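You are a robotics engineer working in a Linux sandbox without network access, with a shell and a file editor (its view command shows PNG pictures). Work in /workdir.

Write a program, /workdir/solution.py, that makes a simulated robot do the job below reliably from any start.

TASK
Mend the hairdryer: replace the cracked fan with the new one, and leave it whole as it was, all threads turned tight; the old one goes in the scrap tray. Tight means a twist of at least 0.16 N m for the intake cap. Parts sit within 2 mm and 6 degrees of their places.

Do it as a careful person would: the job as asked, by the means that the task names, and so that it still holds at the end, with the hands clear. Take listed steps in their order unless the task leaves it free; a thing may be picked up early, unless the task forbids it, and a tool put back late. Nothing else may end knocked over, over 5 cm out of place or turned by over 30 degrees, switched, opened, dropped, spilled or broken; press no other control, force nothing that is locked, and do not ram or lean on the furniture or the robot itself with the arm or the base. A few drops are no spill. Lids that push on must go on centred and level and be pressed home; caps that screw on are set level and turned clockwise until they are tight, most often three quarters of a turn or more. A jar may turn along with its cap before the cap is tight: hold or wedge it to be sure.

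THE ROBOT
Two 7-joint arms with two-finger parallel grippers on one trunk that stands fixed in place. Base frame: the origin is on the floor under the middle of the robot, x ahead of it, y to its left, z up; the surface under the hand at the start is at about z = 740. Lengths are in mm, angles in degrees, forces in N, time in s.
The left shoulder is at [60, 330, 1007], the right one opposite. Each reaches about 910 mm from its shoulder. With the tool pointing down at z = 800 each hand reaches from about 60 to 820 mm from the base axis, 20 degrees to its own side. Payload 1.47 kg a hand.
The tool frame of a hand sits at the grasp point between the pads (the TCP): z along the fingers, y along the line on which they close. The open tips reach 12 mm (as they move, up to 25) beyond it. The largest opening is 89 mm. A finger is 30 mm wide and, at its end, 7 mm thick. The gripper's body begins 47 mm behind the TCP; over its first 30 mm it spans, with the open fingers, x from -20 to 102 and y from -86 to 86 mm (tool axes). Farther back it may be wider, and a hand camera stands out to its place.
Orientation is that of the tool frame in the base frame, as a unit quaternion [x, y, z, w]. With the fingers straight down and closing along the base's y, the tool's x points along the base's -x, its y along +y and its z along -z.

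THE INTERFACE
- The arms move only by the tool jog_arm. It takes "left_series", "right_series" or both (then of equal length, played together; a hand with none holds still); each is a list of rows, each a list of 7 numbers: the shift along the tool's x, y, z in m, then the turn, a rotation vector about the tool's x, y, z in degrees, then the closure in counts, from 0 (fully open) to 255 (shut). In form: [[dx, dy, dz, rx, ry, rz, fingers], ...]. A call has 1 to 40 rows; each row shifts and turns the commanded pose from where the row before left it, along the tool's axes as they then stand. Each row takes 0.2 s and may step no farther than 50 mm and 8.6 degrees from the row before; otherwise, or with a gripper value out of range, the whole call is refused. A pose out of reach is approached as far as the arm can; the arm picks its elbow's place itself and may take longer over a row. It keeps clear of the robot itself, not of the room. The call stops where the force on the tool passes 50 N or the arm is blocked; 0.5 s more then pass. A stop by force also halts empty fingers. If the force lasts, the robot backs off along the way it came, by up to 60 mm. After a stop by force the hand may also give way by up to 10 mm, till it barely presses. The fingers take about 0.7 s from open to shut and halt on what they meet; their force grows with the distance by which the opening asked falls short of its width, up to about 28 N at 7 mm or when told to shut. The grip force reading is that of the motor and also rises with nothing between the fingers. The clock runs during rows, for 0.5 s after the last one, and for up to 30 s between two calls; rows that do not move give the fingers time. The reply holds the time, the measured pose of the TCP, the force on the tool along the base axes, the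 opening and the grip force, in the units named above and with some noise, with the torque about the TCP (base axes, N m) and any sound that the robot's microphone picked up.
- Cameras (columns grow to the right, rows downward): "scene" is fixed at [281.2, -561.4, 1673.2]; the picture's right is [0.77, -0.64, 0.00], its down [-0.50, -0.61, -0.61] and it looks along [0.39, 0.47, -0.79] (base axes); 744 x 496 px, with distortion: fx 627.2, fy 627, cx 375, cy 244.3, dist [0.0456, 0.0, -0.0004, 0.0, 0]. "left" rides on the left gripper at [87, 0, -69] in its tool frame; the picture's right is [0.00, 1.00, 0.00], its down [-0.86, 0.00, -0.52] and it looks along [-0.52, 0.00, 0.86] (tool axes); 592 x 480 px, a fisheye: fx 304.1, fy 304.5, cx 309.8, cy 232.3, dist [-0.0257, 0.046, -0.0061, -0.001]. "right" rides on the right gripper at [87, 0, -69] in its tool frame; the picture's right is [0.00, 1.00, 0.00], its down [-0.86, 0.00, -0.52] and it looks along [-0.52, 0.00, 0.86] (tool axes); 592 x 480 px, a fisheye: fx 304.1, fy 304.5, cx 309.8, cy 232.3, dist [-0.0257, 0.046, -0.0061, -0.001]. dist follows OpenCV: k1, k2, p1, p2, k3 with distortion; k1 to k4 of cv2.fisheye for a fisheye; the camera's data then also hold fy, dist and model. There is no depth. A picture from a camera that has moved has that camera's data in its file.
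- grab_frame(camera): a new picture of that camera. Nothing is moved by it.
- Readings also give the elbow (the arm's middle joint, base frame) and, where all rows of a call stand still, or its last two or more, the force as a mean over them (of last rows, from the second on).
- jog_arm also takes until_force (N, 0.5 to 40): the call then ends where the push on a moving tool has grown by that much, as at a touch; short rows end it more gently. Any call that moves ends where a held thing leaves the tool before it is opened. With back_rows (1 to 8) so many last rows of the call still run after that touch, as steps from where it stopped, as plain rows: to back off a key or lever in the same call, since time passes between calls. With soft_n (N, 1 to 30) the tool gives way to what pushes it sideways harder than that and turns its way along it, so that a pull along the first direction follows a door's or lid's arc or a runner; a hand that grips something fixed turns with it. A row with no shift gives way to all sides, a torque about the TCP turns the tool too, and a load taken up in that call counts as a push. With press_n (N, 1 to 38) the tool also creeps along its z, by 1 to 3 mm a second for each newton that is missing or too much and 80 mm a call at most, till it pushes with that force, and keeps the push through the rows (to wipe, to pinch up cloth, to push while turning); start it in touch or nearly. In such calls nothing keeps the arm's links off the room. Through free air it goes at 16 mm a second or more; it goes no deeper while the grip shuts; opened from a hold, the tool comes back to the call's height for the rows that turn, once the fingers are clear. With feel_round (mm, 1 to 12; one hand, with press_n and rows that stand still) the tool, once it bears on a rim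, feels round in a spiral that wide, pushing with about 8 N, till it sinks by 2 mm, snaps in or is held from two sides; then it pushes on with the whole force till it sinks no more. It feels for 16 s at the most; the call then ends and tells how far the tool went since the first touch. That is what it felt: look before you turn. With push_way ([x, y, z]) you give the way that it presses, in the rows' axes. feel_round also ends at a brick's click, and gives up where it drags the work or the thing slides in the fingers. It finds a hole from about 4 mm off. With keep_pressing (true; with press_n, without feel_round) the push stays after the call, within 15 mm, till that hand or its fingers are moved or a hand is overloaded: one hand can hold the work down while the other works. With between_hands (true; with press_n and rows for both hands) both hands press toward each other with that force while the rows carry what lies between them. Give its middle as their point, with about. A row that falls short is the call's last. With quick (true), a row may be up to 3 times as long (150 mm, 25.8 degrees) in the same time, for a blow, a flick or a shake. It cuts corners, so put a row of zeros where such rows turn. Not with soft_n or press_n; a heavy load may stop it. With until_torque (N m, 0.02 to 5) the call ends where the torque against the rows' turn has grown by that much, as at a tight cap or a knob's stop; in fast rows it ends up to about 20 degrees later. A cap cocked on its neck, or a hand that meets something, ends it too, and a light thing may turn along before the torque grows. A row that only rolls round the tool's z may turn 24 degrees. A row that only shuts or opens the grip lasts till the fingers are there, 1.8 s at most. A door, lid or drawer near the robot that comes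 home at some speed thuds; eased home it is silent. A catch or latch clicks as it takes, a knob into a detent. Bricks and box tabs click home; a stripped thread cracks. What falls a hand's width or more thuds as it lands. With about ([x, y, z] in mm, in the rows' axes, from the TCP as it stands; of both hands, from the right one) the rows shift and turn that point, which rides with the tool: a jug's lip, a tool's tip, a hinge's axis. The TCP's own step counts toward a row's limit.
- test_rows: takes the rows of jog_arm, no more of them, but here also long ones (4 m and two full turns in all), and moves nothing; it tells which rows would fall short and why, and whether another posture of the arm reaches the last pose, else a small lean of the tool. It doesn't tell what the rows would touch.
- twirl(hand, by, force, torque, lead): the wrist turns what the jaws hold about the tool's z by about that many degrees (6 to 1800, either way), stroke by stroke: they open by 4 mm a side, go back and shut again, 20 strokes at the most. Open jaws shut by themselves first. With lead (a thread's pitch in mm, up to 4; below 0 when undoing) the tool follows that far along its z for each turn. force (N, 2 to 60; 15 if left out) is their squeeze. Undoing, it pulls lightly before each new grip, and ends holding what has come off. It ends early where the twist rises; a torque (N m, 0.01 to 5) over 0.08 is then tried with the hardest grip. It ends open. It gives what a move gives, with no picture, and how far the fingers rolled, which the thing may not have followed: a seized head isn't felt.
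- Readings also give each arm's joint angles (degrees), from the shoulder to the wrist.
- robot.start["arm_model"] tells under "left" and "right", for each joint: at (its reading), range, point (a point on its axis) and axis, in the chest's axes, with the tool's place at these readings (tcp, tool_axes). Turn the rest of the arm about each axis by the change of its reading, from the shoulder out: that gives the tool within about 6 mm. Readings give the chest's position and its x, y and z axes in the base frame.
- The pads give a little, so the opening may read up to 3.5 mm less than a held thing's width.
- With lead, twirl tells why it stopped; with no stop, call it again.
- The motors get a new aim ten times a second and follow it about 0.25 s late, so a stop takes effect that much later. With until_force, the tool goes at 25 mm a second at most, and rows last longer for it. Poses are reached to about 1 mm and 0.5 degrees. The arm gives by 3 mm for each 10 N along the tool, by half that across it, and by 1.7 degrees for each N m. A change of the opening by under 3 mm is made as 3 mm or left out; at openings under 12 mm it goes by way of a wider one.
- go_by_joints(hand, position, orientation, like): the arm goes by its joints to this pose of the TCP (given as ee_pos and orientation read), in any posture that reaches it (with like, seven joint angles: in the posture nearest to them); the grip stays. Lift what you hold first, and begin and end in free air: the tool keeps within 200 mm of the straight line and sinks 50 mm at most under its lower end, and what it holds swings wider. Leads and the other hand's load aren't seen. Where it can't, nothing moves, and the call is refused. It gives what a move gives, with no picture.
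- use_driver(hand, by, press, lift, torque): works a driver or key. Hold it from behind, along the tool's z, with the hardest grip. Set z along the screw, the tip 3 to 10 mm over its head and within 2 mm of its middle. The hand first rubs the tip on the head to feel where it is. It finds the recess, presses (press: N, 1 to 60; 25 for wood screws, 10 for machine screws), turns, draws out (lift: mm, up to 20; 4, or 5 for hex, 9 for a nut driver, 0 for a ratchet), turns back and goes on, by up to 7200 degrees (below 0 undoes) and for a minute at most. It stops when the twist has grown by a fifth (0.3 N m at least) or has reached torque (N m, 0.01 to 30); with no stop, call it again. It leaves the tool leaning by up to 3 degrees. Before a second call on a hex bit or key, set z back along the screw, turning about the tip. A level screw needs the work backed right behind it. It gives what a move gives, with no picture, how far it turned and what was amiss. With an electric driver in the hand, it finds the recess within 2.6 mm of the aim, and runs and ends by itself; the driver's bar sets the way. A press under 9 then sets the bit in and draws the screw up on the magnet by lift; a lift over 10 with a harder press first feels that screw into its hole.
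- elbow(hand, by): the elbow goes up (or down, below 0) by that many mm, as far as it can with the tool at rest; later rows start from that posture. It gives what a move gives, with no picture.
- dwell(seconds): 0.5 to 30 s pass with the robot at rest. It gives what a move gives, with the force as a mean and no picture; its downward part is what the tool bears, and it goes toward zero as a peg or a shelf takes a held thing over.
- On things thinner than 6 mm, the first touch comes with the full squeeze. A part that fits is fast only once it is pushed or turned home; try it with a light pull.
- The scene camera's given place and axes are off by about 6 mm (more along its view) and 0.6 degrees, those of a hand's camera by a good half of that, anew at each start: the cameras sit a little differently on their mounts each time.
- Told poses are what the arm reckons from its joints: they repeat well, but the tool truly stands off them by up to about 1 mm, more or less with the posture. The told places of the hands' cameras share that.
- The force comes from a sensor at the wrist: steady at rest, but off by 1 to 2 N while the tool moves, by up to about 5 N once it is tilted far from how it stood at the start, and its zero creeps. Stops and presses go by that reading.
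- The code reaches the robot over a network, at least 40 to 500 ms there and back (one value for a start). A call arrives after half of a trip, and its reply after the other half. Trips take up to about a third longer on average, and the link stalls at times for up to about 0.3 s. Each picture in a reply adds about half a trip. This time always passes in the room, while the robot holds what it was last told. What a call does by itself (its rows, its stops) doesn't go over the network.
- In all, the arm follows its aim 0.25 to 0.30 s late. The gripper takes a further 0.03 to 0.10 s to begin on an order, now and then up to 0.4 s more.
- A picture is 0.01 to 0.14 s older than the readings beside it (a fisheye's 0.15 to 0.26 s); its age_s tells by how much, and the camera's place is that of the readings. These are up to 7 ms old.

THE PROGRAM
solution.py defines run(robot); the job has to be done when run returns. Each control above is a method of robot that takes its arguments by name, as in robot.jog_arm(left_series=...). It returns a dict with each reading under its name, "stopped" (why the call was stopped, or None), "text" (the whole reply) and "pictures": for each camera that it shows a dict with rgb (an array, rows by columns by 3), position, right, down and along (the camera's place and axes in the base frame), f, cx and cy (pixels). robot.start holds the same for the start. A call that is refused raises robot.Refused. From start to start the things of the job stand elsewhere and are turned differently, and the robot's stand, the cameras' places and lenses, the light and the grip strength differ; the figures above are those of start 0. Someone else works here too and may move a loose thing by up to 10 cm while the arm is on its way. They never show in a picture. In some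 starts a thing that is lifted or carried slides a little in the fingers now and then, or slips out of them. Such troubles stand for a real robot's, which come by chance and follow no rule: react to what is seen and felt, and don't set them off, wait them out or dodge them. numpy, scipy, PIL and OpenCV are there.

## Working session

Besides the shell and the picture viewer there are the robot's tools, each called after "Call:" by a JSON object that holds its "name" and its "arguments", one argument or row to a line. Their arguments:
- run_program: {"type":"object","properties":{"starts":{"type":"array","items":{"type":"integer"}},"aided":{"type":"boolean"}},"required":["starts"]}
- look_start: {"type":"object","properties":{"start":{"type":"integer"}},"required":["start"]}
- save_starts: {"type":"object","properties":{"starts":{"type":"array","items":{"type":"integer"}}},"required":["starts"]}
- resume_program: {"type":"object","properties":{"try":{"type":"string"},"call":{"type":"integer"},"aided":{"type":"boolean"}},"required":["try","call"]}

Start 0 reads:
t: 0.0
left_ee_pos: [368.3, 132.5, 1153.4]
left_orientation: [0.0, 1.0, 0.0, 0.0]
left_wrist_force: [0.0, 0.0, 0.0]
left_moment: [0.0, 0.0, 0.0]
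left_opening: 88.8
left_grasp_force: 0.1
left_joint angles: [53.8, -20.2, -16.2, 105.4, -5.5, 94.0, -141.8]
left_elbow: [40.0, 381.9, 1298.8]
right_ee_pos: [349.0, -177.9, 1211.3]
right_orientation: [0.0, 1.0, 0.0, 0.001]
right_wrist_force: [0.0, 0.0, 0.0]
right_moment: [0.0, 0.0, 0.0]
right_opening: 88.8
right_grasp_force: 0.1
right_joint angles: [66.0, -25.7, -24.8, 97.5, -11.0, 105.7, -139.7]
right_elbow: [46.0, -416.1, 1291.9]
chest position: [-0.2, 0.1, 1007.0]
chest axes: [[1.0, -0.0002, 0.0], [0.0002, 1.0, 0.0], [0.0, 0.0, 1.0]]
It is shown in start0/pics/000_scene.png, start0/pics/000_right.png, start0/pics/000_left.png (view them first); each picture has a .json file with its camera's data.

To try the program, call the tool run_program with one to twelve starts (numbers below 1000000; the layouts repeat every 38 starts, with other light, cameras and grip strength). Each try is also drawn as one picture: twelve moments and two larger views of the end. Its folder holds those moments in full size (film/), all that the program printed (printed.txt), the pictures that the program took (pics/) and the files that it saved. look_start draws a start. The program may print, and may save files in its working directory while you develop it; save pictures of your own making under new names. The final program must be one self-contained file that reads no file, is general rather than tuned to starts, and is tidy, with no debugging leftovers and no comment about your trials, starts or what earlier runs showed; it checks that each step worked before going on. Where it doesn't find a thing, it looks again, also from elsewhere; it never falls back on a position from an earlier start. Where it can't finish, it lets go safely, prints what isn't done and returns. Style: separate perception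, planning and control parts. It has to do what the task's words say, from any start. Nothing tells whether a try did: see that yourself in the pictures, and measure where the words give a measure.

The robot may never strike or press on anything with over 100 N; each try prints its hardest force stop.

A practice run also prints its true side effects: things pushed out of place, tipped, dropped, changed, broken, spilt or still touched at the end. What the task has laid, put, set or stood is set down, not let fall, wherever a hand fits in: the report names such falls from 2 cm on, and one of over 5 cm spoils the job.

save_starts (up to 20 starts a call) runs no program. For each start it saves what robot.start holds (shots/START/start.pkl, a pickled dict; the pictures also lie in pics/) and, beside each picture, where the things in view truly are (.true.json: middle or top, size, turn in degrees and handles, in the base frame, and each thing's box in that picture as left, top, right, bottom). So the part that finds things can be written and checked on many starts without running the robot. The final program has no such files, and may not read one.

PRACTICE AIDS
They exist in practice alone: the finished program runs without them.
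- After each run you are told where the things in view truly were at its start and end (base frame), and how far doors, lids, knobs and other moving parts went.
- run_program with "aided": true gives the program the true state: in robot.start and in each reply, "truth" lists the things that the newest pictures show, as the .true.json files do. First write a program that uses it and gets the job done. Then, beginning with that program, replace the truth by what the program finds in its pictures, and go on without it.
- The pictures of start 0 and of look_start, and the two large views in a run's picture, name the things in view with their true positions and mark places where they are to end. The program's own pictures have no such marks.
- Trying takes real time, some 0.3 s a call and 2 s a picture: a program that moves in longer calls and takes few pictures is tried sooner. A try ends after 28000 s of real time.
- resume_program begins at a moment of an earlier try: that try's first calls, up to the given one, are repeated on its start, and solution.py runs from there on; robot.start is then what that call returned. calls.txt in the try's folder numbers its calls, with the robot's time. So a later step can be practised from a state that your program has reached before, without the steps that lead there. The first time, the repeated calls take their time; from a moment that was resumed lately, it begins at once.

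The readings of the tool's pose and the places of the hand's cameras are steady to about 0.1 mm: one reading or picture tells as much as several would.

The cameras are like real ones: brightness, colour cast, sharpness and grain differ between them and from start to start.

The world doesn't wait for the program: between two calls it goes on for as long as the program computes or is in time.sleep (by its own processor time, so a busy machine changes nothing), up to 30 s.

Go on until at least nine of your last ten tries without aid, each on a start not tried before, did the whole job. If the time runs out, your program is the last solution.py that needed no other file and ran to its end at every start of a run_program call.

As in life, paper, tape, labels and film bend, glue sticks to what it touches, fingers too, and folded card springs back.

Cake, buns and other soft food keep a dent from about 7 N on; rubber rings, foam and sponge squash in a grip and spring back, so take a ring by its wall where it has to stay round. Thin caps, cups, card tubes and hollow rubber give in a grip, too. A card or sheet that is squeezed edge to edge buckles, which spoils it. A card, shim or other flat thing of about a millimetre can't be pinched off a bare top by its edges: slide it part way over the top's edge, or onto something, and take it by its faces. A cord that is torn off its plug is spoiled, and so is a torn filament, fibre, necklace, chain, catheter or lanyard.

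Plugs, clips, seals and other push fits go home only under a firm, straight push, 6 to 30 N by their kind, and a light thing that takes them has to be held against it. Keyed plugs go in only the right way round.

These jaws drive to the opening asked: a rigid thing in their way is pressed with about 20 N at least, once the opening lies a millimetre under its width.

```bash
cd /workdir; ls -laR . | head -50; cat start0/pics/*.json; nproc; free -g; python3 -c "import cv2, numpy, scipy; print(cv2.__version__, numpy.__version__, scipy.__version__)"; pip list 2>/dev/null
```

```text
.:
total 16
drwxr-xr-x  4 agent agent 4096 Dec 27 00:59 .
drwxr-xr-x 22 root  root  4096 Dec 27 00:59 ..
drwxr-xr-x  2 agent agent 4096 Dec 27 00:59 pics
drwxr-xr-x  3 agent agent 4096 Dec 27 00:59 start0

./pics:
total 8
drwxr-xr-x 2 agent agent 4096 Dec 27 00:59 .
drwxr-xr-x 4 agent agent 4096 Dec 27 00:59 ..

./start0:
total 12
drwxr-xr-x 3 agent agent 4096 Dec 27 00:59 .
drwxr-xr-x 4 agent agent 4096 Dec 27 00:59 ..
drwxr-xr-x 2 agent agent 4096 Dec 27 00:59 pics

./start0/pics:
total 1228
drwxr-xr-x 2 agent agent   4096 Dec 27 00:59 .
drwxr-xr-x 3 agent agent   4096 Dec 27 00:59 ..
-rw-r--r-- 1 agent agent    268 Jan  1  1970 000_left.json
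-rw-r--r-- 1 agent agent 413447 Jan  1  1970 000_left.png
-rw-r--r-- 1 agent agent    266 Jan  1  1970 000_right.json
-rw-r--r-- 1 agent agent 339664 Jan  1  1970 000_right.png
-rw-r--r-- 1 agent agent    268 Jan  1  1970 000_scene.json
-rw-r--r-- 1 agent agent 479885 Jan  1  1970 000_scene.png
{"position": [281.5, 132.0, 1223.1], "right": [-0.0009, 1.0, 0.0007], "down": [0.8561, 0.0004, 0.5169], "along": [0.5169, 0.001, -0.8561], "f": 304.1, "cx": 309.8, "cy": 232.3, "fy": 304.5, "dist": [-0.0257, 0.046, -0.0061, -0.001], "model": "fisheye", "age_s": 0.223}{"position": [262.2, -177.8, 1281.2], "right": [-0.001, 1.0, 0.0006], "down": [0.8553, 0.0005, 0.518], "along": [0.518, 0.001, -0.8553], "f": 304.1, "cx": 309.8, "cy": 232.3, "fy": 304.5, "dist": [-0.0257, 0.046, -0.0061, -0.001], "model": "fisheye", "age_s": 0.238}{"position": [281.2, -561.4, 1673.2], "right": [0.772, -0.6356, 0.0], "down": [-0.5044, -0.6127, -0.6084], "along": [0.3867, 0.4697, -0.7936], "f": 627.2, "cx": 375.0, "cy": 244.3, "fy": 627.0, "dist": [0.0456, 0.0, -0.0004, 0.0, 0], "model": "radial", "age_s": 0.118}2
               total        used        free      shared  buff/cache   available
Mem:               3           0           3           0           0           3
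Swap:              0           0           0
4.12.0 2.3.5 1.16.1
```

View /workdir/start0/pics/000_scene.png

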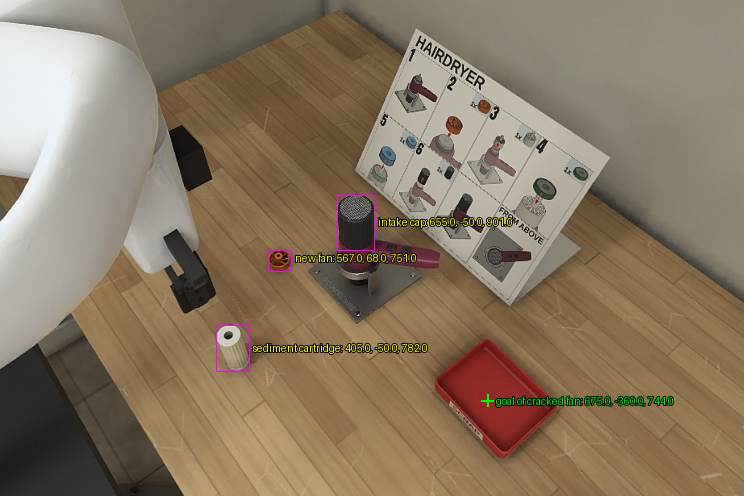

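View /workdir/start0/pics/000_right.png

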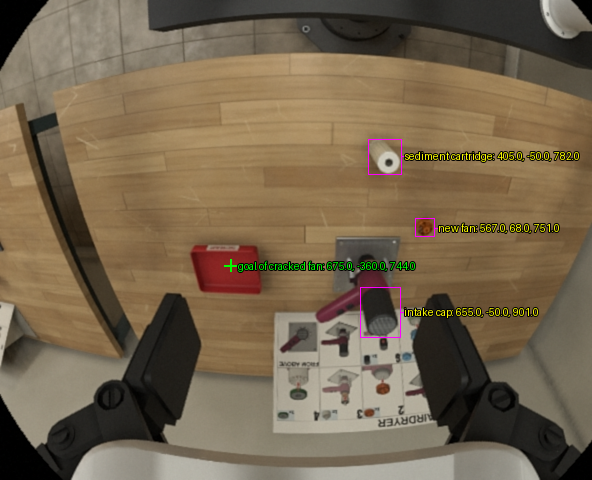

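View /workdir/start0/pics/000_left.png

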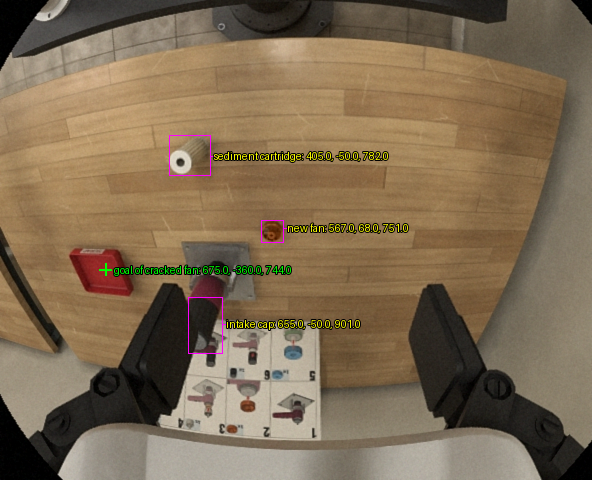

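Call:
{"name": "save_starts", "arguments": {
  "starts": [0,1,2,3,4,5,6,7,8,9,10,11,12,13,14,15,16,17,18,19]
}}

```text
shots/0: start.pkl, pics/000_scene.true.json, pics/000_right.true.json, pics/000_left.true.json
shots/1: start.pkl, pics/000_scene.true.json, pics/000_right.true.json, pics/000_left.true.json
shots/2: start.pkl, pics/000_scene.true.json, pics/000_right.true.json, pics/000_left.true.json
shots/3: start.pkl, pics/000_scene.true.json, pics/000_right.true.json, pics/000_left.true.json
shots/4: start.pkl, pics/000_scene.true.json, pics/000_right.true.json, pics/000_left.true.json
shots/5: start.pkl, pics/000_scene.true.json, pics/000_right.true.json, pics/000_left.true.json
shots/6: start.pkl, pics/000_scene.true.json, pics/000_right.true.json, pics/000_left.true.json
shots/7: start.pkl, pics/000_scene.true.json, pics/000_right.true.json, pics/000_left.true.json
shots/8: start.pkl, pics/000_scene.true.json, pics/000_right.true.json, pics/000_left.true.json
shots/9: start.pkl, pics/000_scene.true.json, pics/000_right.true.json, pics/000_left.true.json
shots/10: start.pkl, pics/000_scene.true.json, pics/000_right.true.json, pics/000_left.true.json
shots/11: start.pkl, pics/000_scene.true.json, pics/000_right.true.json, pics/000_left.true.json
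shots/12: start.pkl, pics/000_scene.true.json, pics/000_right.true.json, pics/000_left.true.json
shots/13: start.pkl, pics/000_scene.true.json, pics/000_right.true.json, pics/000_left.true.json
shots/14: start.pkl, pics/000_scene.true.json, pics/000_right.true.json, pics/000_left.true.json
shots/15: start.pkl, pics/000_scene.true.json, pics/000_right.true.json, pics/000_left.true.json
shots/16: start.pkl, pics/000_scene.true.json, pics/000_right.true.json, pics/000_left.true.json
shots/17: start.pkl, pics/000_scene.true.json, pics/000_right.true.json, pics/000_left.true.json
shots/18: start.pkl, pics/000_scene.true.json, pics/000_right.true.json, pics/000_left.true.json
shots/19: start.pkl, pics/000_scene.true.json, pics/000_right.true.json, pics/000_left.true.json
```

```bash
cd /workdir; python3 -c "
from PIL import Image
im=Image.open('start0/pics/000_scene.png').crop((290,20,620,330)); im=im.resize((im.width*4,im.height*4),Image.LANCZOS); im.save('/tmp/card.png')"; ls shots shots/0 shots/0/*; cat shots/0/pics/*.true.json
```

```text
shots/0/start.pkl

shots:
0
1
10
11
12
13
14
15
16
17
18
19
2
3
4
5
6
7
8
9

shots/0:
pics
start.pkl

shots/0/pics:
000_left.json
000_left.png
000_left.true.json
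000_right.json
000_right.png
000_right.true.json
000_scene.json
000_scene.png
000_scene.true.json
{"time_s": 0.0, "things": [{"name": "new fan", "centre": [567.0, 68.0, 751.0], "size": [38.0, 38.0, 22.0], "yaw": 18.0, "tilt": 0, "foot_top_z": [740.0, 762.0], "box": [261, 220, 283, 242]}, {"name": "intake cap", "centre": [655.0, -50.0, 901.0], "size": [57.0, 57.0, 72.0], "yaw": -90.0, "tilt": 0, "foot_top_z": [865.0, 937.0], "box": [188, 297, 222, 353]}, {"name": "scrap", "top": [675.0, -360.0, 744.0], "size": [144.0, 114.0], "yaw": -90.0}, {"name": "sediment cartridge", "centre": [405.0, -50.0, 782.0], "size": [36.0, 36.0, 85.0], "yaw": -101.0, "tilt": 0, "foot_top_z": [740.0, 825.0], "box": [169, 135, 210, 175]}]}{"time_s": 0.0, "things": [{"name": "new fan", "centre": [567.0, 68.0, 751.0], "size": [38.0, 38.0, 22.0], "yaw": 18.0, "tilt": 0, "foot_top_z": [740.0, 762.0], "box": [415, 218, 434, 236]}, {"name": "intake cap", "centre": [655.0, -50.0, 901.0], "size": [57.0, 57.0, 72.0], "yaw": -90.0, "tilt": 0, "foot_top_z": [865.0, 937.0], "box": [360, 287, 400, 337]}, {"name": "scrap", "top": [675.0, -360.0, 744.0], "size": [144.0, 114.0], "yaw": -90.0}, {"name": "sediment cartridge", "centre": [405.0, -50.0, 782.0], "size": [36.0, 36.0, 85.0], "yaw": -101.0, "tilt": 0, "foot_top_z": [740.0, 825.0], "box": [368, 139, 401, 174]}]}{"time_s": 0.0, "things": [{"name": "new fan", "centre": [567.0, 68.0, 751.0], "size": [38.0, 38.0, 22.0], "yaw": 18.0, "tilt": 0, "foot_top_z": [740.0, 762.0], "box": [268, 250, 291, 271]}, {"name": "intake cap", "centre": [655.0, -50.0, 901.0], "size": [57.0, 57.0, 72.0], "yaw": -90.0, "tilt": 0, "foot_top_z": [865.0, 937.0], "box": [337, 195, 374, 250]}, {"name": "scrap", "top": [675.0, -360.0, 744.0], "size": [144.0, 114.0], "yaw": -90.0}, {"name":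 "sediment cartridge", "centre": [405.0, -50.0, 782.0], "size": [36.0, 36.0, 85.0], "yaw": -101.0, "tilt": 0, "foot_top_z": [740.0, 825.0], "box": [216, 325, 249, 371]}]}
```

View /tmp/card.png

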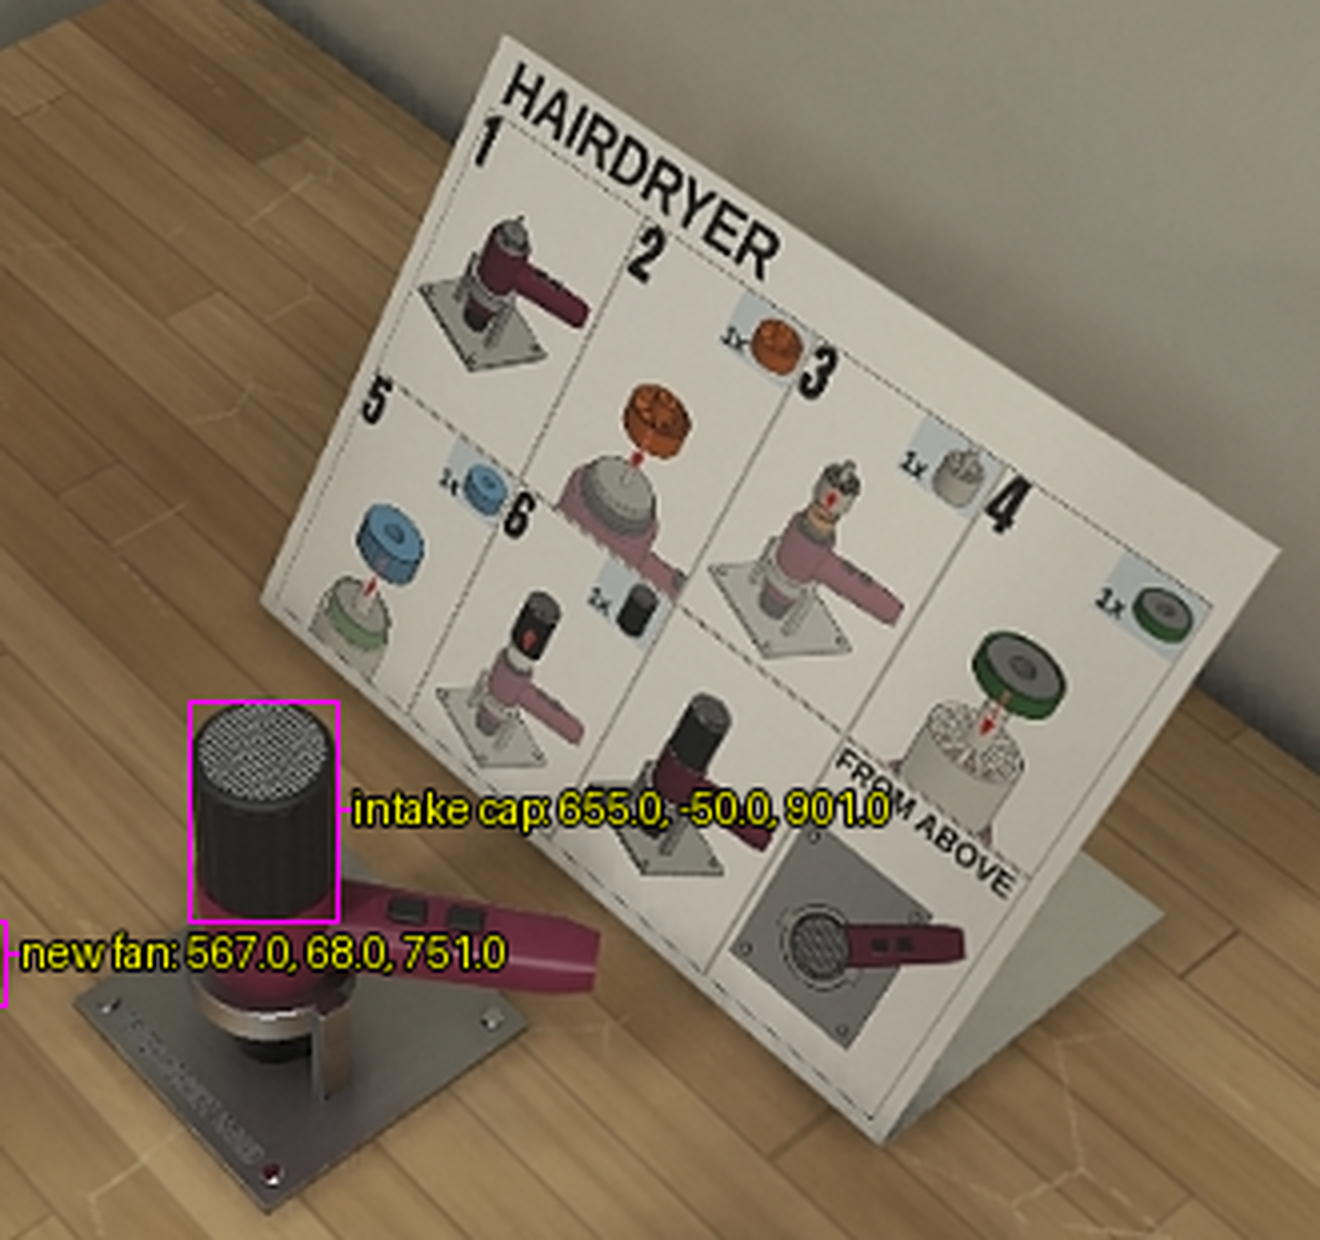

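Call:
{"name": "save_starts", "arguments": {
  "starts": [20,21,22,23,24,25,26,27,28,29,30,31,32,33,34,35,36,37]
}}

```text
shots/20: start.pkl, pics/000_scene.true.json, pics/000_right.true.json, pics/000_left.true.json
shots/21: start.pkl, pics/000_scene.true.json, pics/000_right.true.json, pics/000_left.true.json
shots/22: start.pkl, pics/000_scene.true.json, pics/000_right.true.json, pics/000_left.true.json
shots/23: start.pkl, pics/000_scene.true.json, pics/000_right.true.json, pics/000_left.true.json
shots/24: start.pkl, pics/000_scene.true.json, pics/000_right.true.json, pics/000_left.true.json
shots/25: start.pkl, pics/000_scene.true.json, pics/000_right.true.json, pics/000_left.true.json
shots/26: start.pkl, pics/000_scene.true.json, pics/000_right.true.json, pics/000_left.true.json
shots/27: start.pkl, pics/000_scene.true.json, pics/000_right.true.json, pics/000_left.true.json
shots/28: start.pkl, pics/000_scene.true.json, pics/000_right.true.json, pics/000_left.true.json
shots/29: start.pkl, pics/000_scene.true.json, pics/000_right.true.json, pics/000_left.true.json
shots/30: start.pkl, pics/000_scene.true.json, pics/000_right.true.json, pics/000_left.true.json
shots/31: start.pkl, pics/000_scene.true.json, pics/000_right.true.json, pics/000_left.true.json
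shots/32: start.pkl, pics/000_scene.true.json, pics/000_right.true.json, pics/000_left.true.json
shots/33: start.pkl, pics/000_scene.true.json, pics/000_right.true.json, pics/000_left.true.json
shots/34: start.pkl, pics/000_scene.true.json, pics/000_right.true.json, pics/000_left.true.json
shots/35: start.pkl, pics/000_scene.true.json, pics/000_right.true.json, pics/000_left.true.json
shots/36: start.pkl, pics/000_scene.true.json, pics/000_right.true.json, pics/000_left.true.json
shots/37: start.pkl, pics/000_scene.true.json, pics/000_right.true.json, pics/000_left.true.json
```

```bash
cd /workdir; cat > /tmp/ov.py <<'E'
import json,pickle,numpy as np,cv2
for s in range(38):
    th={}
    for c in ['scene','left','right']:
        for t in json.load(open(f'shots/{s}/pics/000_{c}.true.json'))['things']:
            th[t['name']]=t
    st=pickle.load(open(f'shots/{s}/start.pkl','rb'))
    print(s,' | '.join(f"{n} {t.get('centre',t.get('top'))} {t['size']} y{t['yaw']}" for n,t in sorted(th.items())))
print(st.keys()); 
for k,v in st.items():
    if k!='pictures': print(k,v)
for k in range(0,38,12):
    ims=[cv2.imread(f'shots/{s}/pics/000_scene.png') for s in range(k,min(k+12,38))]
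    while len(ims)<12: ims.append(ims[0]*0)
    ims=[cv2.resize(i,(558,372)) for i in ims]
    cv2.imwrite(f'/tmp/ov{k}.png',np.vstack([np.hstack(ims[i:i+3]) for i in range(0,12,3)]))
E
python3 /tmp/ov.py
```

```text
0 intake cap [655.0, -50.0, 901.0] [57.0, 57.0, 72.0] y-90.0 | new fan [567.0, 68.0, 751.0] [38.0, 38.0, 22.0] y18.0 | scrap [675.0, -360.0, 744.0] [144.0, 114.0] y-90.0 | sediment cartridge [405.0, -50.0, 782.0] [36.0, 36.0, 85.0] y-101.0
1 intake cap [605.0, 50.0, 901.0] [57.0, 57.0, 72.0] y-90.0 | new fan [686.0, 171.0, 751.0] [38.0, 38.0, 22.0] y172.0 | scrap [625.0, -260.0, 744.0] [144.0, 114.0] y-90.0 | sediment cartridge [355.0, 50.0, 782.0] [36.0, 36.0, 85.0] y-101.0
2 intake cap [655.0, 100.0, 901.0] [57.0, 57.0, 72.0] y-90.0 | new fan [524.0, 99.0, 751.0] [38.0, 38.0, 22.0] y132.0 | scrap [675.0, -210.0, 744.0] [144.0, 114.0] y-90.0 | sediment cartridge [405.0, 100.0, 782.0] [36.0, 36.0, 85.0] y-101.0
3 intake cap [655.0, 100.0, 901.0] [57.0, 57.0, 72.0] y-90.0 | new fan [552.0, 177.0, 751.0] [38.0, 38.0, 22.0] y-26.0 | scrap [675.0, -210.0, 744.0] [144.0, 114.0] y-90.0 | sediment cartridge [405.0, 100.0, 782.0] [36.0, 36.0, 85.0] y-101.0
4 intake cap [655.0, -50.0, 901.0] [57.0, 57.0, 72.0] y-90.0 | new fan [506.0, 72.0, 751.0] [38.0, 38.0, 22.0] y-85.0 | scrap [675.0, -360.0, 744.0] [144.0, 114.0] y-90.0 | sediment cartridge [405.0, -50.0, 782.0] [36.0, 36.0, 85.0] y-101.0
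5 intake cap [605.0, 50.0, 901.0] [57.0, 57.0, 72.0] y-90.0 | new fan [595.0, 208.0, 751.0] [38.0, 38.0, 22.0] y-23.0 | scrap [625.0, -260.0, 744.0] [144.0, 114.0] y-90.0 | sediment cartridge [355.0, 50.0, 782.0] [36.0, 36.0, 85.0] y-101.0
6 intake cap [655.0, 150.0, 901.0] [57.0, 57.0, 72.0] y-90.0 | new fan [584.0, 357.0, 751.0] [38.0, 38.0, 22.0] y-61.0 | scrap [675.0, -160.0, 744.0] [144.0, 114.0] y-90.0 | sediment cartridge [405.0, 150.0, 782.0] [36.0, 36.0, 85.0] y-101.0
7 intake cap [605.0, 0.0, 901.0] [57.0, 57.0, 72.0] y-90.0 | new fan [642.0, 198.0, 751.0] [38.0, 38.0, 22.0] y118.0 | scrap [625.0, -310.0, 744.0] [144.0, 114.0] y-90.0 | sediment cartridge [355.0, 0.0, 782.0] [36.0, 36.0, 85.0] y-101.0
8 intake cap [655.0, 100.0, 901.0] [57.0, 57.0, 72.0] y-90.0 | new fan [527.0, 229.0, 751.0] [38.0, 38.0, 22.0] y138.0 | scrap [675.0, -210.0, 744.0] [144.0, 114.0] y-90.0 | sediment cartridge [405.0, 100.0, 782.0] [36.0, 36.0, 85.0] y-101.0
9 intake cap [655.0, 100.0, 901.0] [57.0, 57.0, 72.0] y-90.0 | new fan [639.0, 241.0, 751.0] [38.0, 38.0, 22.0] y-157.0 | scrap [675.0, -210.0, 744.0] [144.0, 114.0] y-90.0 | sediment cartridge [405.0, 100.0, 782.0] [36.0, 36.0, 85.0] y-101.0
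10 intake cap [655.0, 100.0, 901.0] [57.0, 57.0, 72.0] y-90.0 | new fan [512.0, 239.0, 751.0] [38.0, 38.0, 22.0] y-170.0 | scrap [675.0, -210.0, 744.0] [144.0, 114.0] y-90.0 | sediment cartridge [405.0, 100.0, 782.0] [36.0, 36.0, 85.0] y-101.0
11 intake cap [655.0, -50.0, 901.0] [57.0, 57.0, 72.0] y-90.0 | new fan [559.0, 4.0, 751.0] [38.0, 38.0, 22.0] y-120.0 | scrap [675.0, -360.0, 744.0] [144.0, 114.0] y-90.0 | sediment cartridge [405.0, -50.0, 782.0] [36.0, 36.0, 85.0] y-101.0
12 intake cap [655.0, 50.0, 901.0] [57.0, 57.0, 72.0] y-90.0 | new fan [530.0, 155.0, 751.0] [38.0, 38.0, 22.0] y-168.0 | scrap [675.0, -260.0, 744.0] [144.0, 114.0] y-90.0 | sediment cartridge [405.0, 50.0, 782.0] [36.0, 36.0, 85.0] y-101.0
13 intake cap [655.0, 100.0, 901.0] [57.0, 57.0, 72.0] y-90.0 | new fan [611.0, 256.0, 751.0] [38.0, 38.0, 22.0] y7.0 | scrap [675.0, -210.0, 744.0] [144.0, 114.0] y-90.0 | sediment cartridge [405.0, 100.0, 782.0] [36.0, 36.0, 85.0] y-101.0
14 intake cap [605.0, 150.0, 901.0] [57.0, 57.0, 72.0] y-90.0 | new fan [552.0, 385.0, 751.0] [38.0, 38.0, 22.0] y-13.0 | scrap [625.0, -160.0, 744.0] [144.0, 114.0] y-90.0 | sediment cartridge [355.0, 150.0, 782.0] [36.0, 36.0, 85.0] y-101.0
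15 intake cap [655.0, 100.0, 901.0] [57.0, 57.0, 72.0] y-90.0 | new fan [584.0, 191.0, 751.0] [38.0, 38.0, 22.0] y-55.0 | scrap [675.0, -210.0, 744.0] [144.0, 114.0] y-90.0 | sediment cartridge [405.0, 100.0, 782.0] [36.0, 36.0, 85.0] y-101.0
16 intake cap [655.0, 50.0, 901.0] [57.0, 57.0, 72.0] y-90.0 | new fan [514.0, 86.0, 751.0] [38.0, 38.0, 22.0] y173.0 | scrap [675.0, -260.0, 744.0] [144.0, 114.0] y-90.0 | sediment cartridge [405.0, 50.0, 782.0] [36.0, 36.0, 85.0] y-101.0
17 intake cap [605.0, 50.0, 901.0] [57.0, 57.0, 72.0] y-90.0 | new fan [663.0, 261.0, 751.0] [38.0, 38.0, 22.0] y1.0 | scrap [625.0, -260.0, 744.0] [144.0, 114.0] y-90.0 | sediment cartridge [355.0, 50.0, 782.0] [36.0, 36.0, 85.0] y-101.0
18 intake cap [605.0, 50.0, 901.0] [57.0, 57.0, 72.0] y-90.0 | new fan [613.0, 252.0, 751.0] [38.0, 38.0, 22.0] y112.0 | scrap [625.0, -260.0, 744.0] [144.0, 114.0] y-90.0 | sediment cartridge [355.0, 50.0, 782.0] [36.0, 36.0, 85.0] y-101.0
19 intake cap [605.0, 100.0, 901.0] [57.0, 57.0, 72.0] y-90.0 | new fan [548.0, 215.0, 751.0] [38.0, 38.0, 22.0] y134.0 | scrap [625.0, -210.0, 744.0] [144.0, 114.0] y-90.0 | sediment cartridge [355.0, 100.0, 782.0] [36.0, 36.0, 85.0] y-101.0
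20 intake cap [655.0, 100.0, 901.0] [57.0, 57.0, 72.0] y-90.0 | new fan [585.0, 228.0, 751.0] [38.0, 38.0, 22.0] y129.0 | scrap [675.0, -210.0, 744.0] [144.0, 114.0] y-90.0 | sediment cartridge [405.0, 100.0, 782.0] [36.0, 36.0, 85.0] y-101.0
21 intake cap [605.0, 100.0, 901.0] [57.0, 57.0, 72.0] y-90.0 | new fan [498.0, 76.0, 751.0] [38.0, 38.0, 22.0] y73.0 | scrap [625.0, -210.0, 744.0] [144.0, 114.0] y-90.0 | sediment cartridge [355.0, 100.0, 782.0] [36.0, 36.0, 85.0] y-101.0
22 intake cap [605.0, 50.0, 901.0] [57.0, 57.0, 72.0] y-90.0 | new fan [525.0, 246.0, 751.0] [38.0, 38.0, 22.0] y-178.0 | scrap [625.0, -260.0, 744.0] [144.0, 114.0] y-90.0 | sediment cartridge [355.0, 50.0, 782.0] [36.0, 36.0, 85.0] y-101.0
23 intake cap [655.0, 100.0, 901.0] [57.0, 57.0, 72.0] y-90.0 | new fan [499.0, 259.0, 751.0] [38.0, 38.0, 22.0] y-53.0 | scrap [675.0, -210.0, 744.0] [144.0, 114.0] y-90.0 | sediment cartridge [405.0, 100.0, 782.0] [36.0, 36.0, 85.0] y-101.0
24 intake cap [605.0, 50.0, 901.0] [57.0, 57.0, 72.0] y-90.0 | new fan [625.0, 190.0, 751.0] [38.0, 38.0, 22.0] y131.0 | scrap [625.0, -260.0, 744.0] [144.0, 114.0] y-90.0 | sediment cartridge [355.0, 50.0, 782.0] [36.0, 36.0, 85.0] y-101.0
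25 intake cap [605.0, 50.0, 901.0] [57.0, 57.0, 72.0] y-90.0 | new fan [487.0, 159.0, 751.0] [38.0, 38.0, 22.0] y54.0 | scrap [625.0, -260.0, 744.0] [144.0, 114.0] y-90.0 | sediment cartridge [355.0, 50.0, 782.0] [36.0, 36.0, 85.0] y-101.0
26 intake cap [605.0, 50.0, 901.0] [57.0, 57.0, 72.0] y-90.0 | new fan [680.0, 147.0, 751.0] [38.0, 38.0, 22.0] y-62.0 | scrap [625.0, -260.0, 744.0] [144.0, 114.0] y-90.0 | sediment cartridge [355.0, 50.0, 782.0] [36.0, 36.0, 85.0] y-101.0
27 intake cap [605.0, 0.0, 901.0] [57.0, 57.0, 72.0] y-90.0 | new fan [468.0, 205.0, 751.0] [38.0, 38.0, 22.0] y-62.0 | scrap [625.0, -310.0, 744.0] [144.0, 114.0] y-90.0 | sediment cartridge [355.0, 0.0, 782.0] [36.0, 36.0, 85.0] y-101.0
28 intake cap [605.0, -50.0, 901.0] [57.0, 57.0, 72.0] y-90.0 | new fan [683.0, 68.0, 751.0] [38.0, 38.0, 22.0] y170.0 | scrap [625.0, -360.0, 744.0] [144.0, 114.0] y-90.0 | sediment cartridge [355.0, -50.0, 782.0] [36.0, 36.0, 85.0] y-101.0
29 intake cap [655.0, 50.0, 901.0] [57.0, 57.0, 72.0] y-90.0 | new fan [521.0, 67.0, 751.0] [38.0, 38.0, 22.0] y-46.0 | scrap [675.0, -260.0, 744.0] [144.0, 114.0] y-90.0 | sediment cartridge [405.0, 50.0, 782.0] [36.0, 36.0, 85.0] y-101.0
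30 intake cap [605.0, 0.0, 901.0] [57.0, 57.0, 72.0] y-90.0 | new fan [628.0, 138.0, 751.0] [38.0, 38.0, 22.0] y-177.0 | scrap [625.0, -310.0, 744.0] [144.0, 114.0] y-90.0 | sediment cartridge [355.0, 0.0, 782.0] [36.0, 36.0, 85.0] y-101.0
31 intake cap [655.0, 100.0, 901.0] [57.0, 57.0, 72.0] y-90.0 | new fan [597.0, 219.0, 751.0] [38.0, 38.0, 22.0] y-142.0 | scrap [675.0, -210.0, 744.0] [144.0, 114.0] y-90.0 | sediment cartridge [405.0, 100.0, 782.0] [36.0, 36.0, 85.0] y-101.0
32 intake cap [605.0, 50.0, 901.0] [57.0, 57.0, 72.0] y-90.0 | new fan [549.0, 228.0, 751.0] [38.0, 38.0, 22.0] y-172.0 | scrap [625.0, -260.0, 744.0] [144.0, 114.0] y-90.0 | sediment cartridge [355.0, 50.0, 782.0] [36.0, 36.0, 85.0] y-101.0
33 intake cap [655.0, 100.0, 901.0] [57.0, 57.0, 72.0] y-90.0 | new fan [622.0, 248.0, 751.0] [38.0, 38.0, 22.0] y108.0 | scrap [675.0, -210.0, 744.0] [144.0, 114.0] y-90.0 | sediment cartridge [405.0, 100.0, 782.0] [36.0, 36.0, 85.0] y-101.0
34 intake cap [655.0, 50.0, 901.0] [57.0, 57.0, 72.0] y-90.0 | new fan [705.0, 285.0, 751.0] [38.0, 38.0, 22.0] y171.0 | scrap [675.0, -260.0, 744.0] [144.0, 114.0] y-90.0 | sediment cartridge [405.0, 50.0, 782.0] [36.0, 36.0, 85.0] y-101.0
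35 intake cap [605.0, 0.0, 901.0] [57.0, 57.0, 72.0] y-90.0 | new fan [537.0, 201.0, 751.0] [38.0, 38.0, 22.0] y68.0 | scrap [625.0, -310.0, 744.0] [144.0, 114.0] y-90.0 | sediment cartridge [355.0, 0.0, 782.0] [36.0, 36.0, 85.0] y-101.0
36 intake cap [655.0, 50.0, 901.0] [57.0, 57.0, 72.0] y-90.0 | new fan [481.0, 182.0, 751.0] [38.0, 38.0, 22.0] y158.0 | scrap [675.0, -260.0, 744.0] [144.0, 114.0] y-90.0 | sediment cartridge [405.0, 50.0, 782.0] [36.0, 36.0, 85.0] y-101.0
37 intake cap [605.0, 50.0, 901.0] [57.0, 57.0, 72.0] y-90.0 | new fan [509.0, 206.0, 751.0] [38.0, 38.0, 22.0] y125.0 | scrap [625.0, -260.0, 744.0] [144.0, 114.0] y-90.0 | sediment cartridge [355.0, 50.0, 782.0] [36.0, 36.0, 85.0] y-101.0
dict_keys(['stopped', 'text', 't', 'left_ee_pos', 'left_orientation', 'left_wrist_force', 'left_moment', 'left_opening', 'left_grasp_force', 'left_joint angles', 'left_elbow', 'right_ee_pos', 'right_orientation', 'right_wrist_force', 'right_moment', 'right_opening', 'right_grasp_force', 'right_joint angles', 'right_elbow', 'chest position', 'chest axes', 'pictures', 'arm_model'])
stopped None
text t: 0.0
left_ee_pos: [364.6, 143.2, 1121.0]
left_orientation: [0.0, 1.0, 0.0, 0.0]
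left_wrist_force: [0.0, 0.0, 0.0]
left_moment: [0.0, 0.0, 0.0]
left_opening: 88.8
left_grasp_force: 0.0
left_joint angles: [46.7, -22.9, -11.5, 113.6, -4.5, 88.9, -143.9]
left_elbow: [22.0, 386.0, 1297.0]
right_ee_pos: [366.8, -135.8, 1105.8]
right_orientation: [0.0, 1.0, 0.0, -0.001]
right_wrist_force: [0.0, 0.0, 0.0]
right_moment: [0.0, 0.0, 0.0]
right_opening: 88.8
right_grasp_force: 0.1
right_joint angles: [56.6, -23.2, -18.8, 115.5, -7.3, 86.7, -140.4]
right_elbow: [36.0, -397.9, 1295.9]
chest position: [-0.0, -0.0, 1006.9]
chest axes: [[1.0, 0.0, 0.0], [0.0, 1.0, 0.0], [0.0, 0.0, 1.0]]
t 0.0
left_ee_pos [364.6, 143.2, 1121.0]
left_orientation [0.0, 1.0, 0.0, 0.0]
left_wrist_force [0.0, 0.0, 0.0]
left_moment [0.0, 0.0, 0.0]
left_opening 88.8
left_grasp_force 0.0
left_joint angles [46.7, -22.9, -11.5, 113.6, -4.5, 88.9, -143.9]
left_elbow [22.0, 386.0, 1297.0]
right_ee_pos [366.8, -135.8, 1105.8]
right_orientation [0.0, 1.0, 0.0, -0.001]
right_wrist_force [0.0, 0.0, 0.0]
right_moment [0.0, 0.0, 0.0]
right_opening 88.8
right_grasp_force 0.1
right_joint angles [56.6, -23.2, -18.8, 115.5, -7.3, 86.7, -140.4]
right_elbow [36.0, -397.9, 1295.9]
chest position [-0.0, -0.0, 1006.9]
chest axes [[1.0, 0.0, 0.0], [0.0, 1.0, 0.0], [0.0, 0.0, 1.0]]
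arm_model {'left': {'at': [46.66, -22.89, -11.52, 113.56, -4.46, 88.94, -143.87], 'range': [[-175.0, 175.0], [-116.0, 118.0], [-175.0, 175.0], [-3.0, 181.0], [-175.0, 175.0], [-95.0, 178.0], [-175.0, 175.0]], 'point': [[60.0, 330.0, 0.0], [60.0, 330.0, 0.0], [-18.2, 412.9, 269.9], [21.9, 385.6, 289.9], [303.3, 187.8, 360.7], [303.3, 187.8, 360.7], [364.7, 143.0, 263.7]], 'axis': [[0.0, 0.0, -1.0], [0.7272, 0.6864, 0.0], [0.267, -0.2829, -0.9213], [0.5864, 0.8063, -0.0777], [-0.8077, 0.5892, 0.0189], [0.5893, 0.8079, 0.0001], [0.0004, -0.0003, 1.0]], 'slides': [False, False, False, False, False, False, False], 'tcp': [364.6, 143.1, 113.9], 'tool_axes': [[-1.0, -0.0003, 0.0004], [-0.0003, 1.0, 0.0003], [-0.0004, 0.0003, -1.0]]}, 'right': {'at': [56.61, -23.25, -18.83, 115.48, -7.29, 86.73, -140.37], 'range': [[-175.0, 175.0], [-116.0, 118.0], [-175.0, 175.0], [-3.0, 181.0], [-175.0, 175.0], [-95.0, 178.0], [-175.0, 175.0]], 'point': [[60.0, -330.0, 0.0], [60.0, -330.0, 0.0], [-3.6, -426.6, 269.2], [35.6, -397.8, 288.8], [308.7, -184.4, 345.7], [308.7, -184.4, 345.7], [367.1, -135.9, 248.6]], 'axis': [[0.0, 0.0, 1.0], [-0.835, 0.5503, 0.0], [-0.2172, -0.3296, 0.9188], [-0.6271, 0.7685, 0.1274], [0.7687, 0.6369, -0.058], [-0.638, 0.7701, 0.0008], [-0.0013, 0.0, -1.0]], 'slides': [False, False, False, False, False, False, False], 'tcp': [366.9, -135.9, 98.8], 'tool_axes': [[-1.0, -0.0001, 0.0013], [-0.0001, 1.0, 0.0], [-0.0013, 0.0, -1.0]]}}
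```

View /tmp/ov0.png

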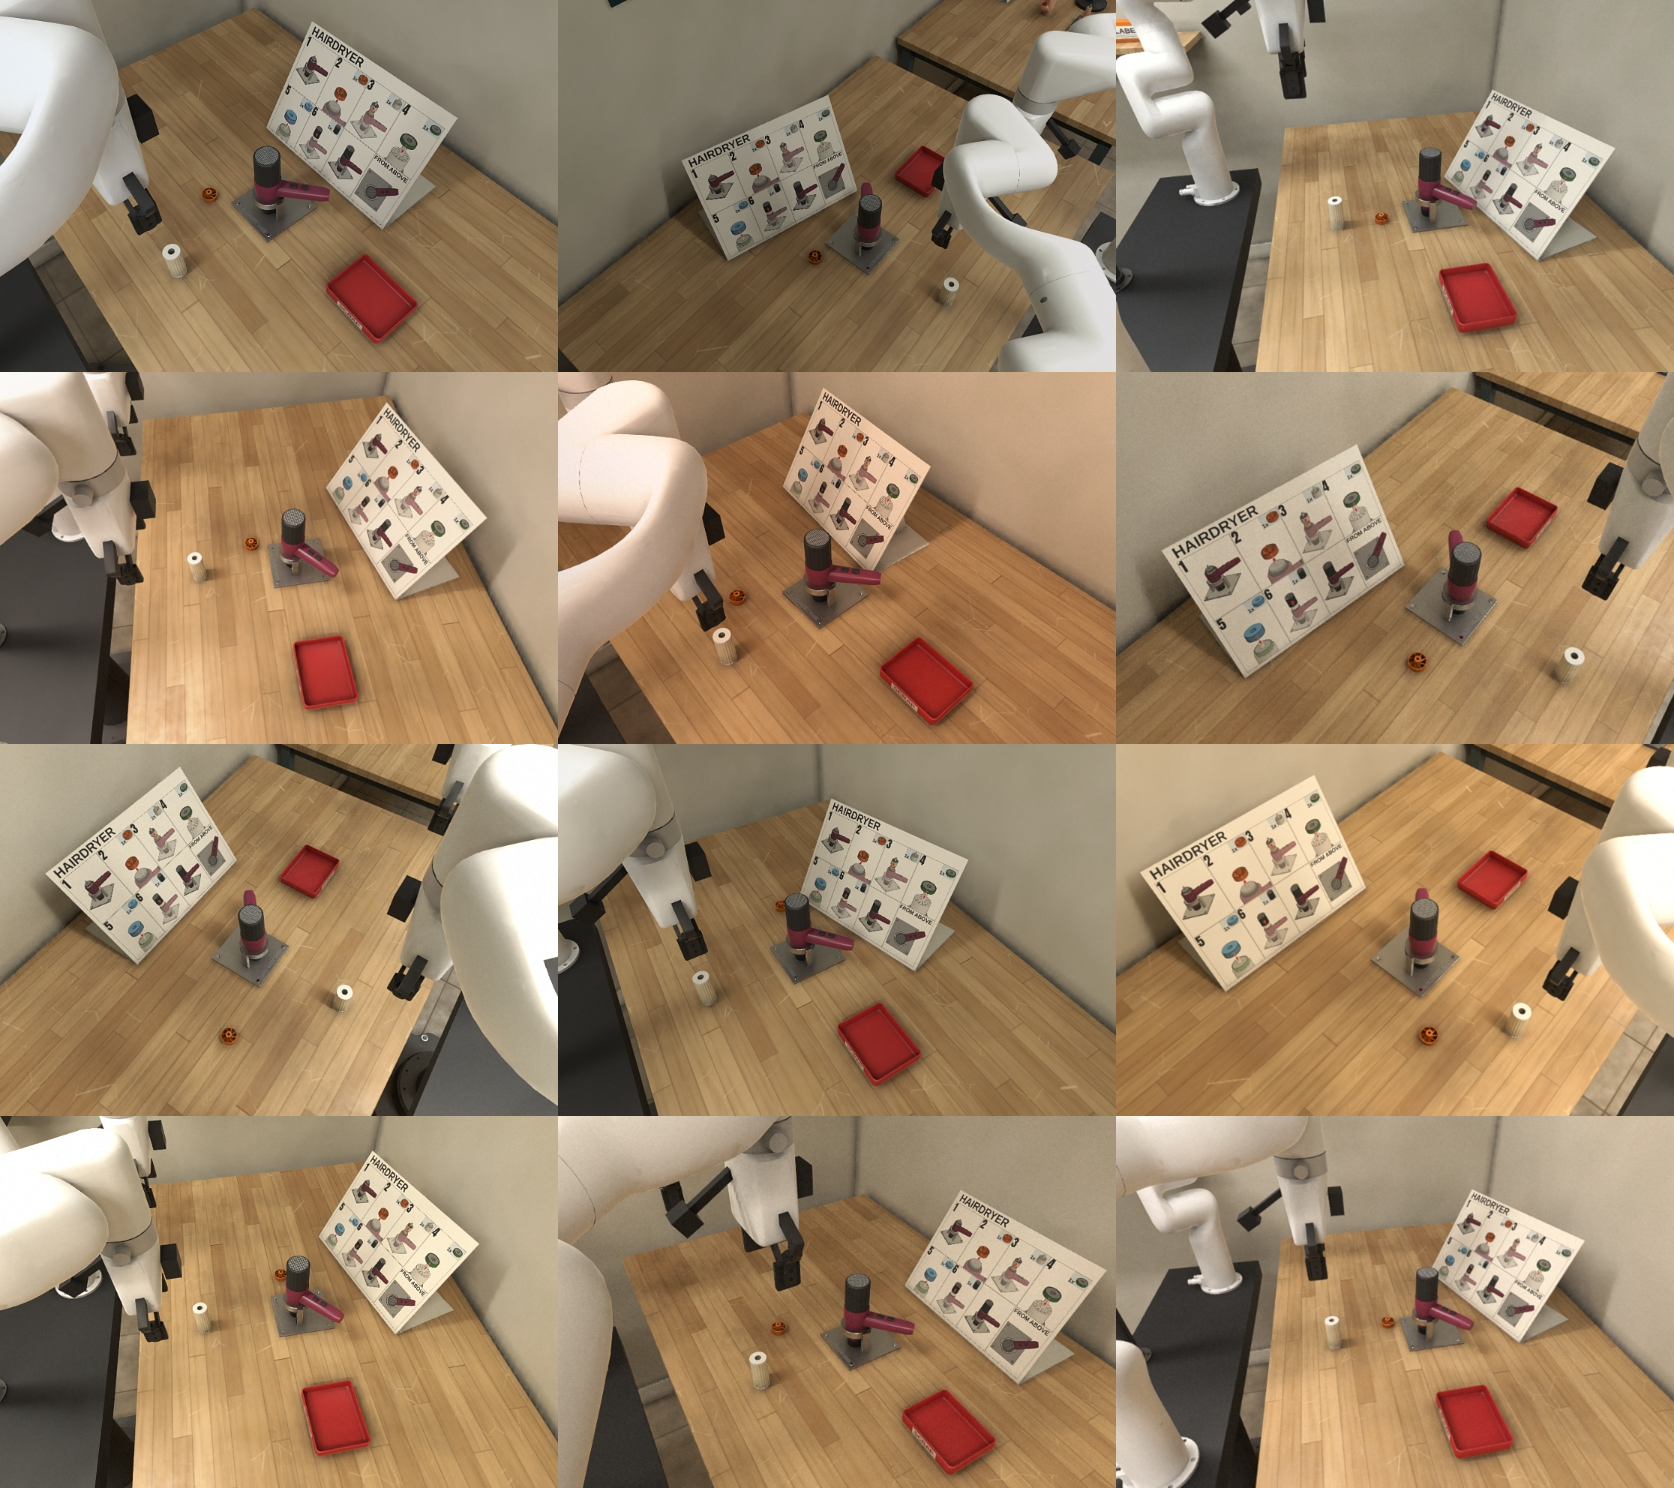

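```bash
mkdir -p /workdir/dev; cd /workdir/dev; cat > xlib.py <<'E'
import numpy as np, cv2, pickle, time
from scipy.spatial.transform import Rotation as Rot

def down(yaw):
    return Rot.from_euler('z', yaw, degrees=True) * Rot.from_quat([0, 1, 0, 0])

class Arm:
    def __init__(s, robot, hand):
        s.r, s.h = robot, hand
        s.last = robot.start
        s.grip = 0
    @property
    def p(s): return np.array(s.last[s.h + '_ee_pos'], float)
    @property
    def R(s): return Rot.from_quat(s.last[s.h + '_orientation'])
    def show(s, tag):
        l = s.last; h = s.h
        e = (s.R * down(0).inv()).as_euler('xyz', degrees=True).round(2)
        print(tag, 't', l['t'], 'p', l[h+'_ee_pos'], 'e', e, 'F', l[h+'_wrist_force'], 'M', l[h+'_moment'], 'open', l[h+'_opening'], 'gf', l[h+'_grasp_force'], 'j', l[h+'_joint angles'], 'stop', l['stopped'], 'pics', list(l.get('pictures', {})))
    def jog(s, rows, **kw):
        s.last = s.r.jog_arm(**{s.h + '_series': [list(map(float, r[:6])) + [int(r[6])] for r in rows]}, **kw)
        return s.last
    def rows(s, p, R=None, step=30, turn=8):
        p0, R0 = s.p, s.R
        R = R0 if R is None else R
        d = np.array(p, float) - p0
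        rv = (R0.inv() * R).as_rotvec(degrees=True)
        n = int(max(1, np.ceil(np.linalg.norm(d) / step), np.ceil(np.linalg.norm(rv) / turn)))
        out = []
        for i in range(n):
            Ri = R0 * Rot.from_rotvec(rv * i / n, degrees=True)
            out.append([*(Ri.inv().apply(d / n) / 1000), *(rv / n), s.grip])
        return out
    def go(s, p, R=None, step=30, turn=8, **kw):
        rows = s.rows(p, R, step, turn)
        for i in range(0, len(rows), 40):
            s.jog(rows[i:i+40], **kw)
            if s.last['stopped']: break
        s.show('go %s' % np.round(p, 1))
    def fingers(s, g, n=1):
        s.grip = g
        s.jog([[0]*6 + [g]] * n); s.show('grip %d' % g)
    def pic(s, name, cam=None):
        r = s.r.grab_frame(camera=cam or s.h)
        pickle.dump({k: v for k, v in r.items()}, open(name + '.pkl', 'wb'))
        return r
def truth(rep, name):
    for t in rep['truth']:
        if t['name'] == name: return t
E
cat > e1.py <<'E'
def run(robot):
    print(robot.start['truth'])
    c = np.array(truth(robot.start, 'intake cap')['centre'])
    a = Arm(robot, 'right'); l = Arm(robot, 'left')
    l.go([330, 330, 1150])
    a.go([c[0]-20, c[1], 1060], down(0))
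    print(a.last['text'])
    r = a.pic('a0'); print(r['text'], r.keys(), r['pictures']['right'].keys())
    a.go([c[0], c[1], 980], down(0)); a.pic('a1')
    a.go([c[0], c[1], 980], down(0))
    a.go([c[0], c[1], 920], down(0), step=15); a.pic('a2')
    a.fingers(255); print(a.last['text'])
    for k in range(3):
        a.last = robot.twirl(hand='right', by=-360, force=30, lead=-3); a.show('twirl'); print(a.last['text'])
        a.pic('t%d' % k)
        if a.last['right_opening'] < 59: break
    a.pic('s0', 'scene')
E
cat xlib.py e1.py > ../solution.py
```

```text
(no output)
```

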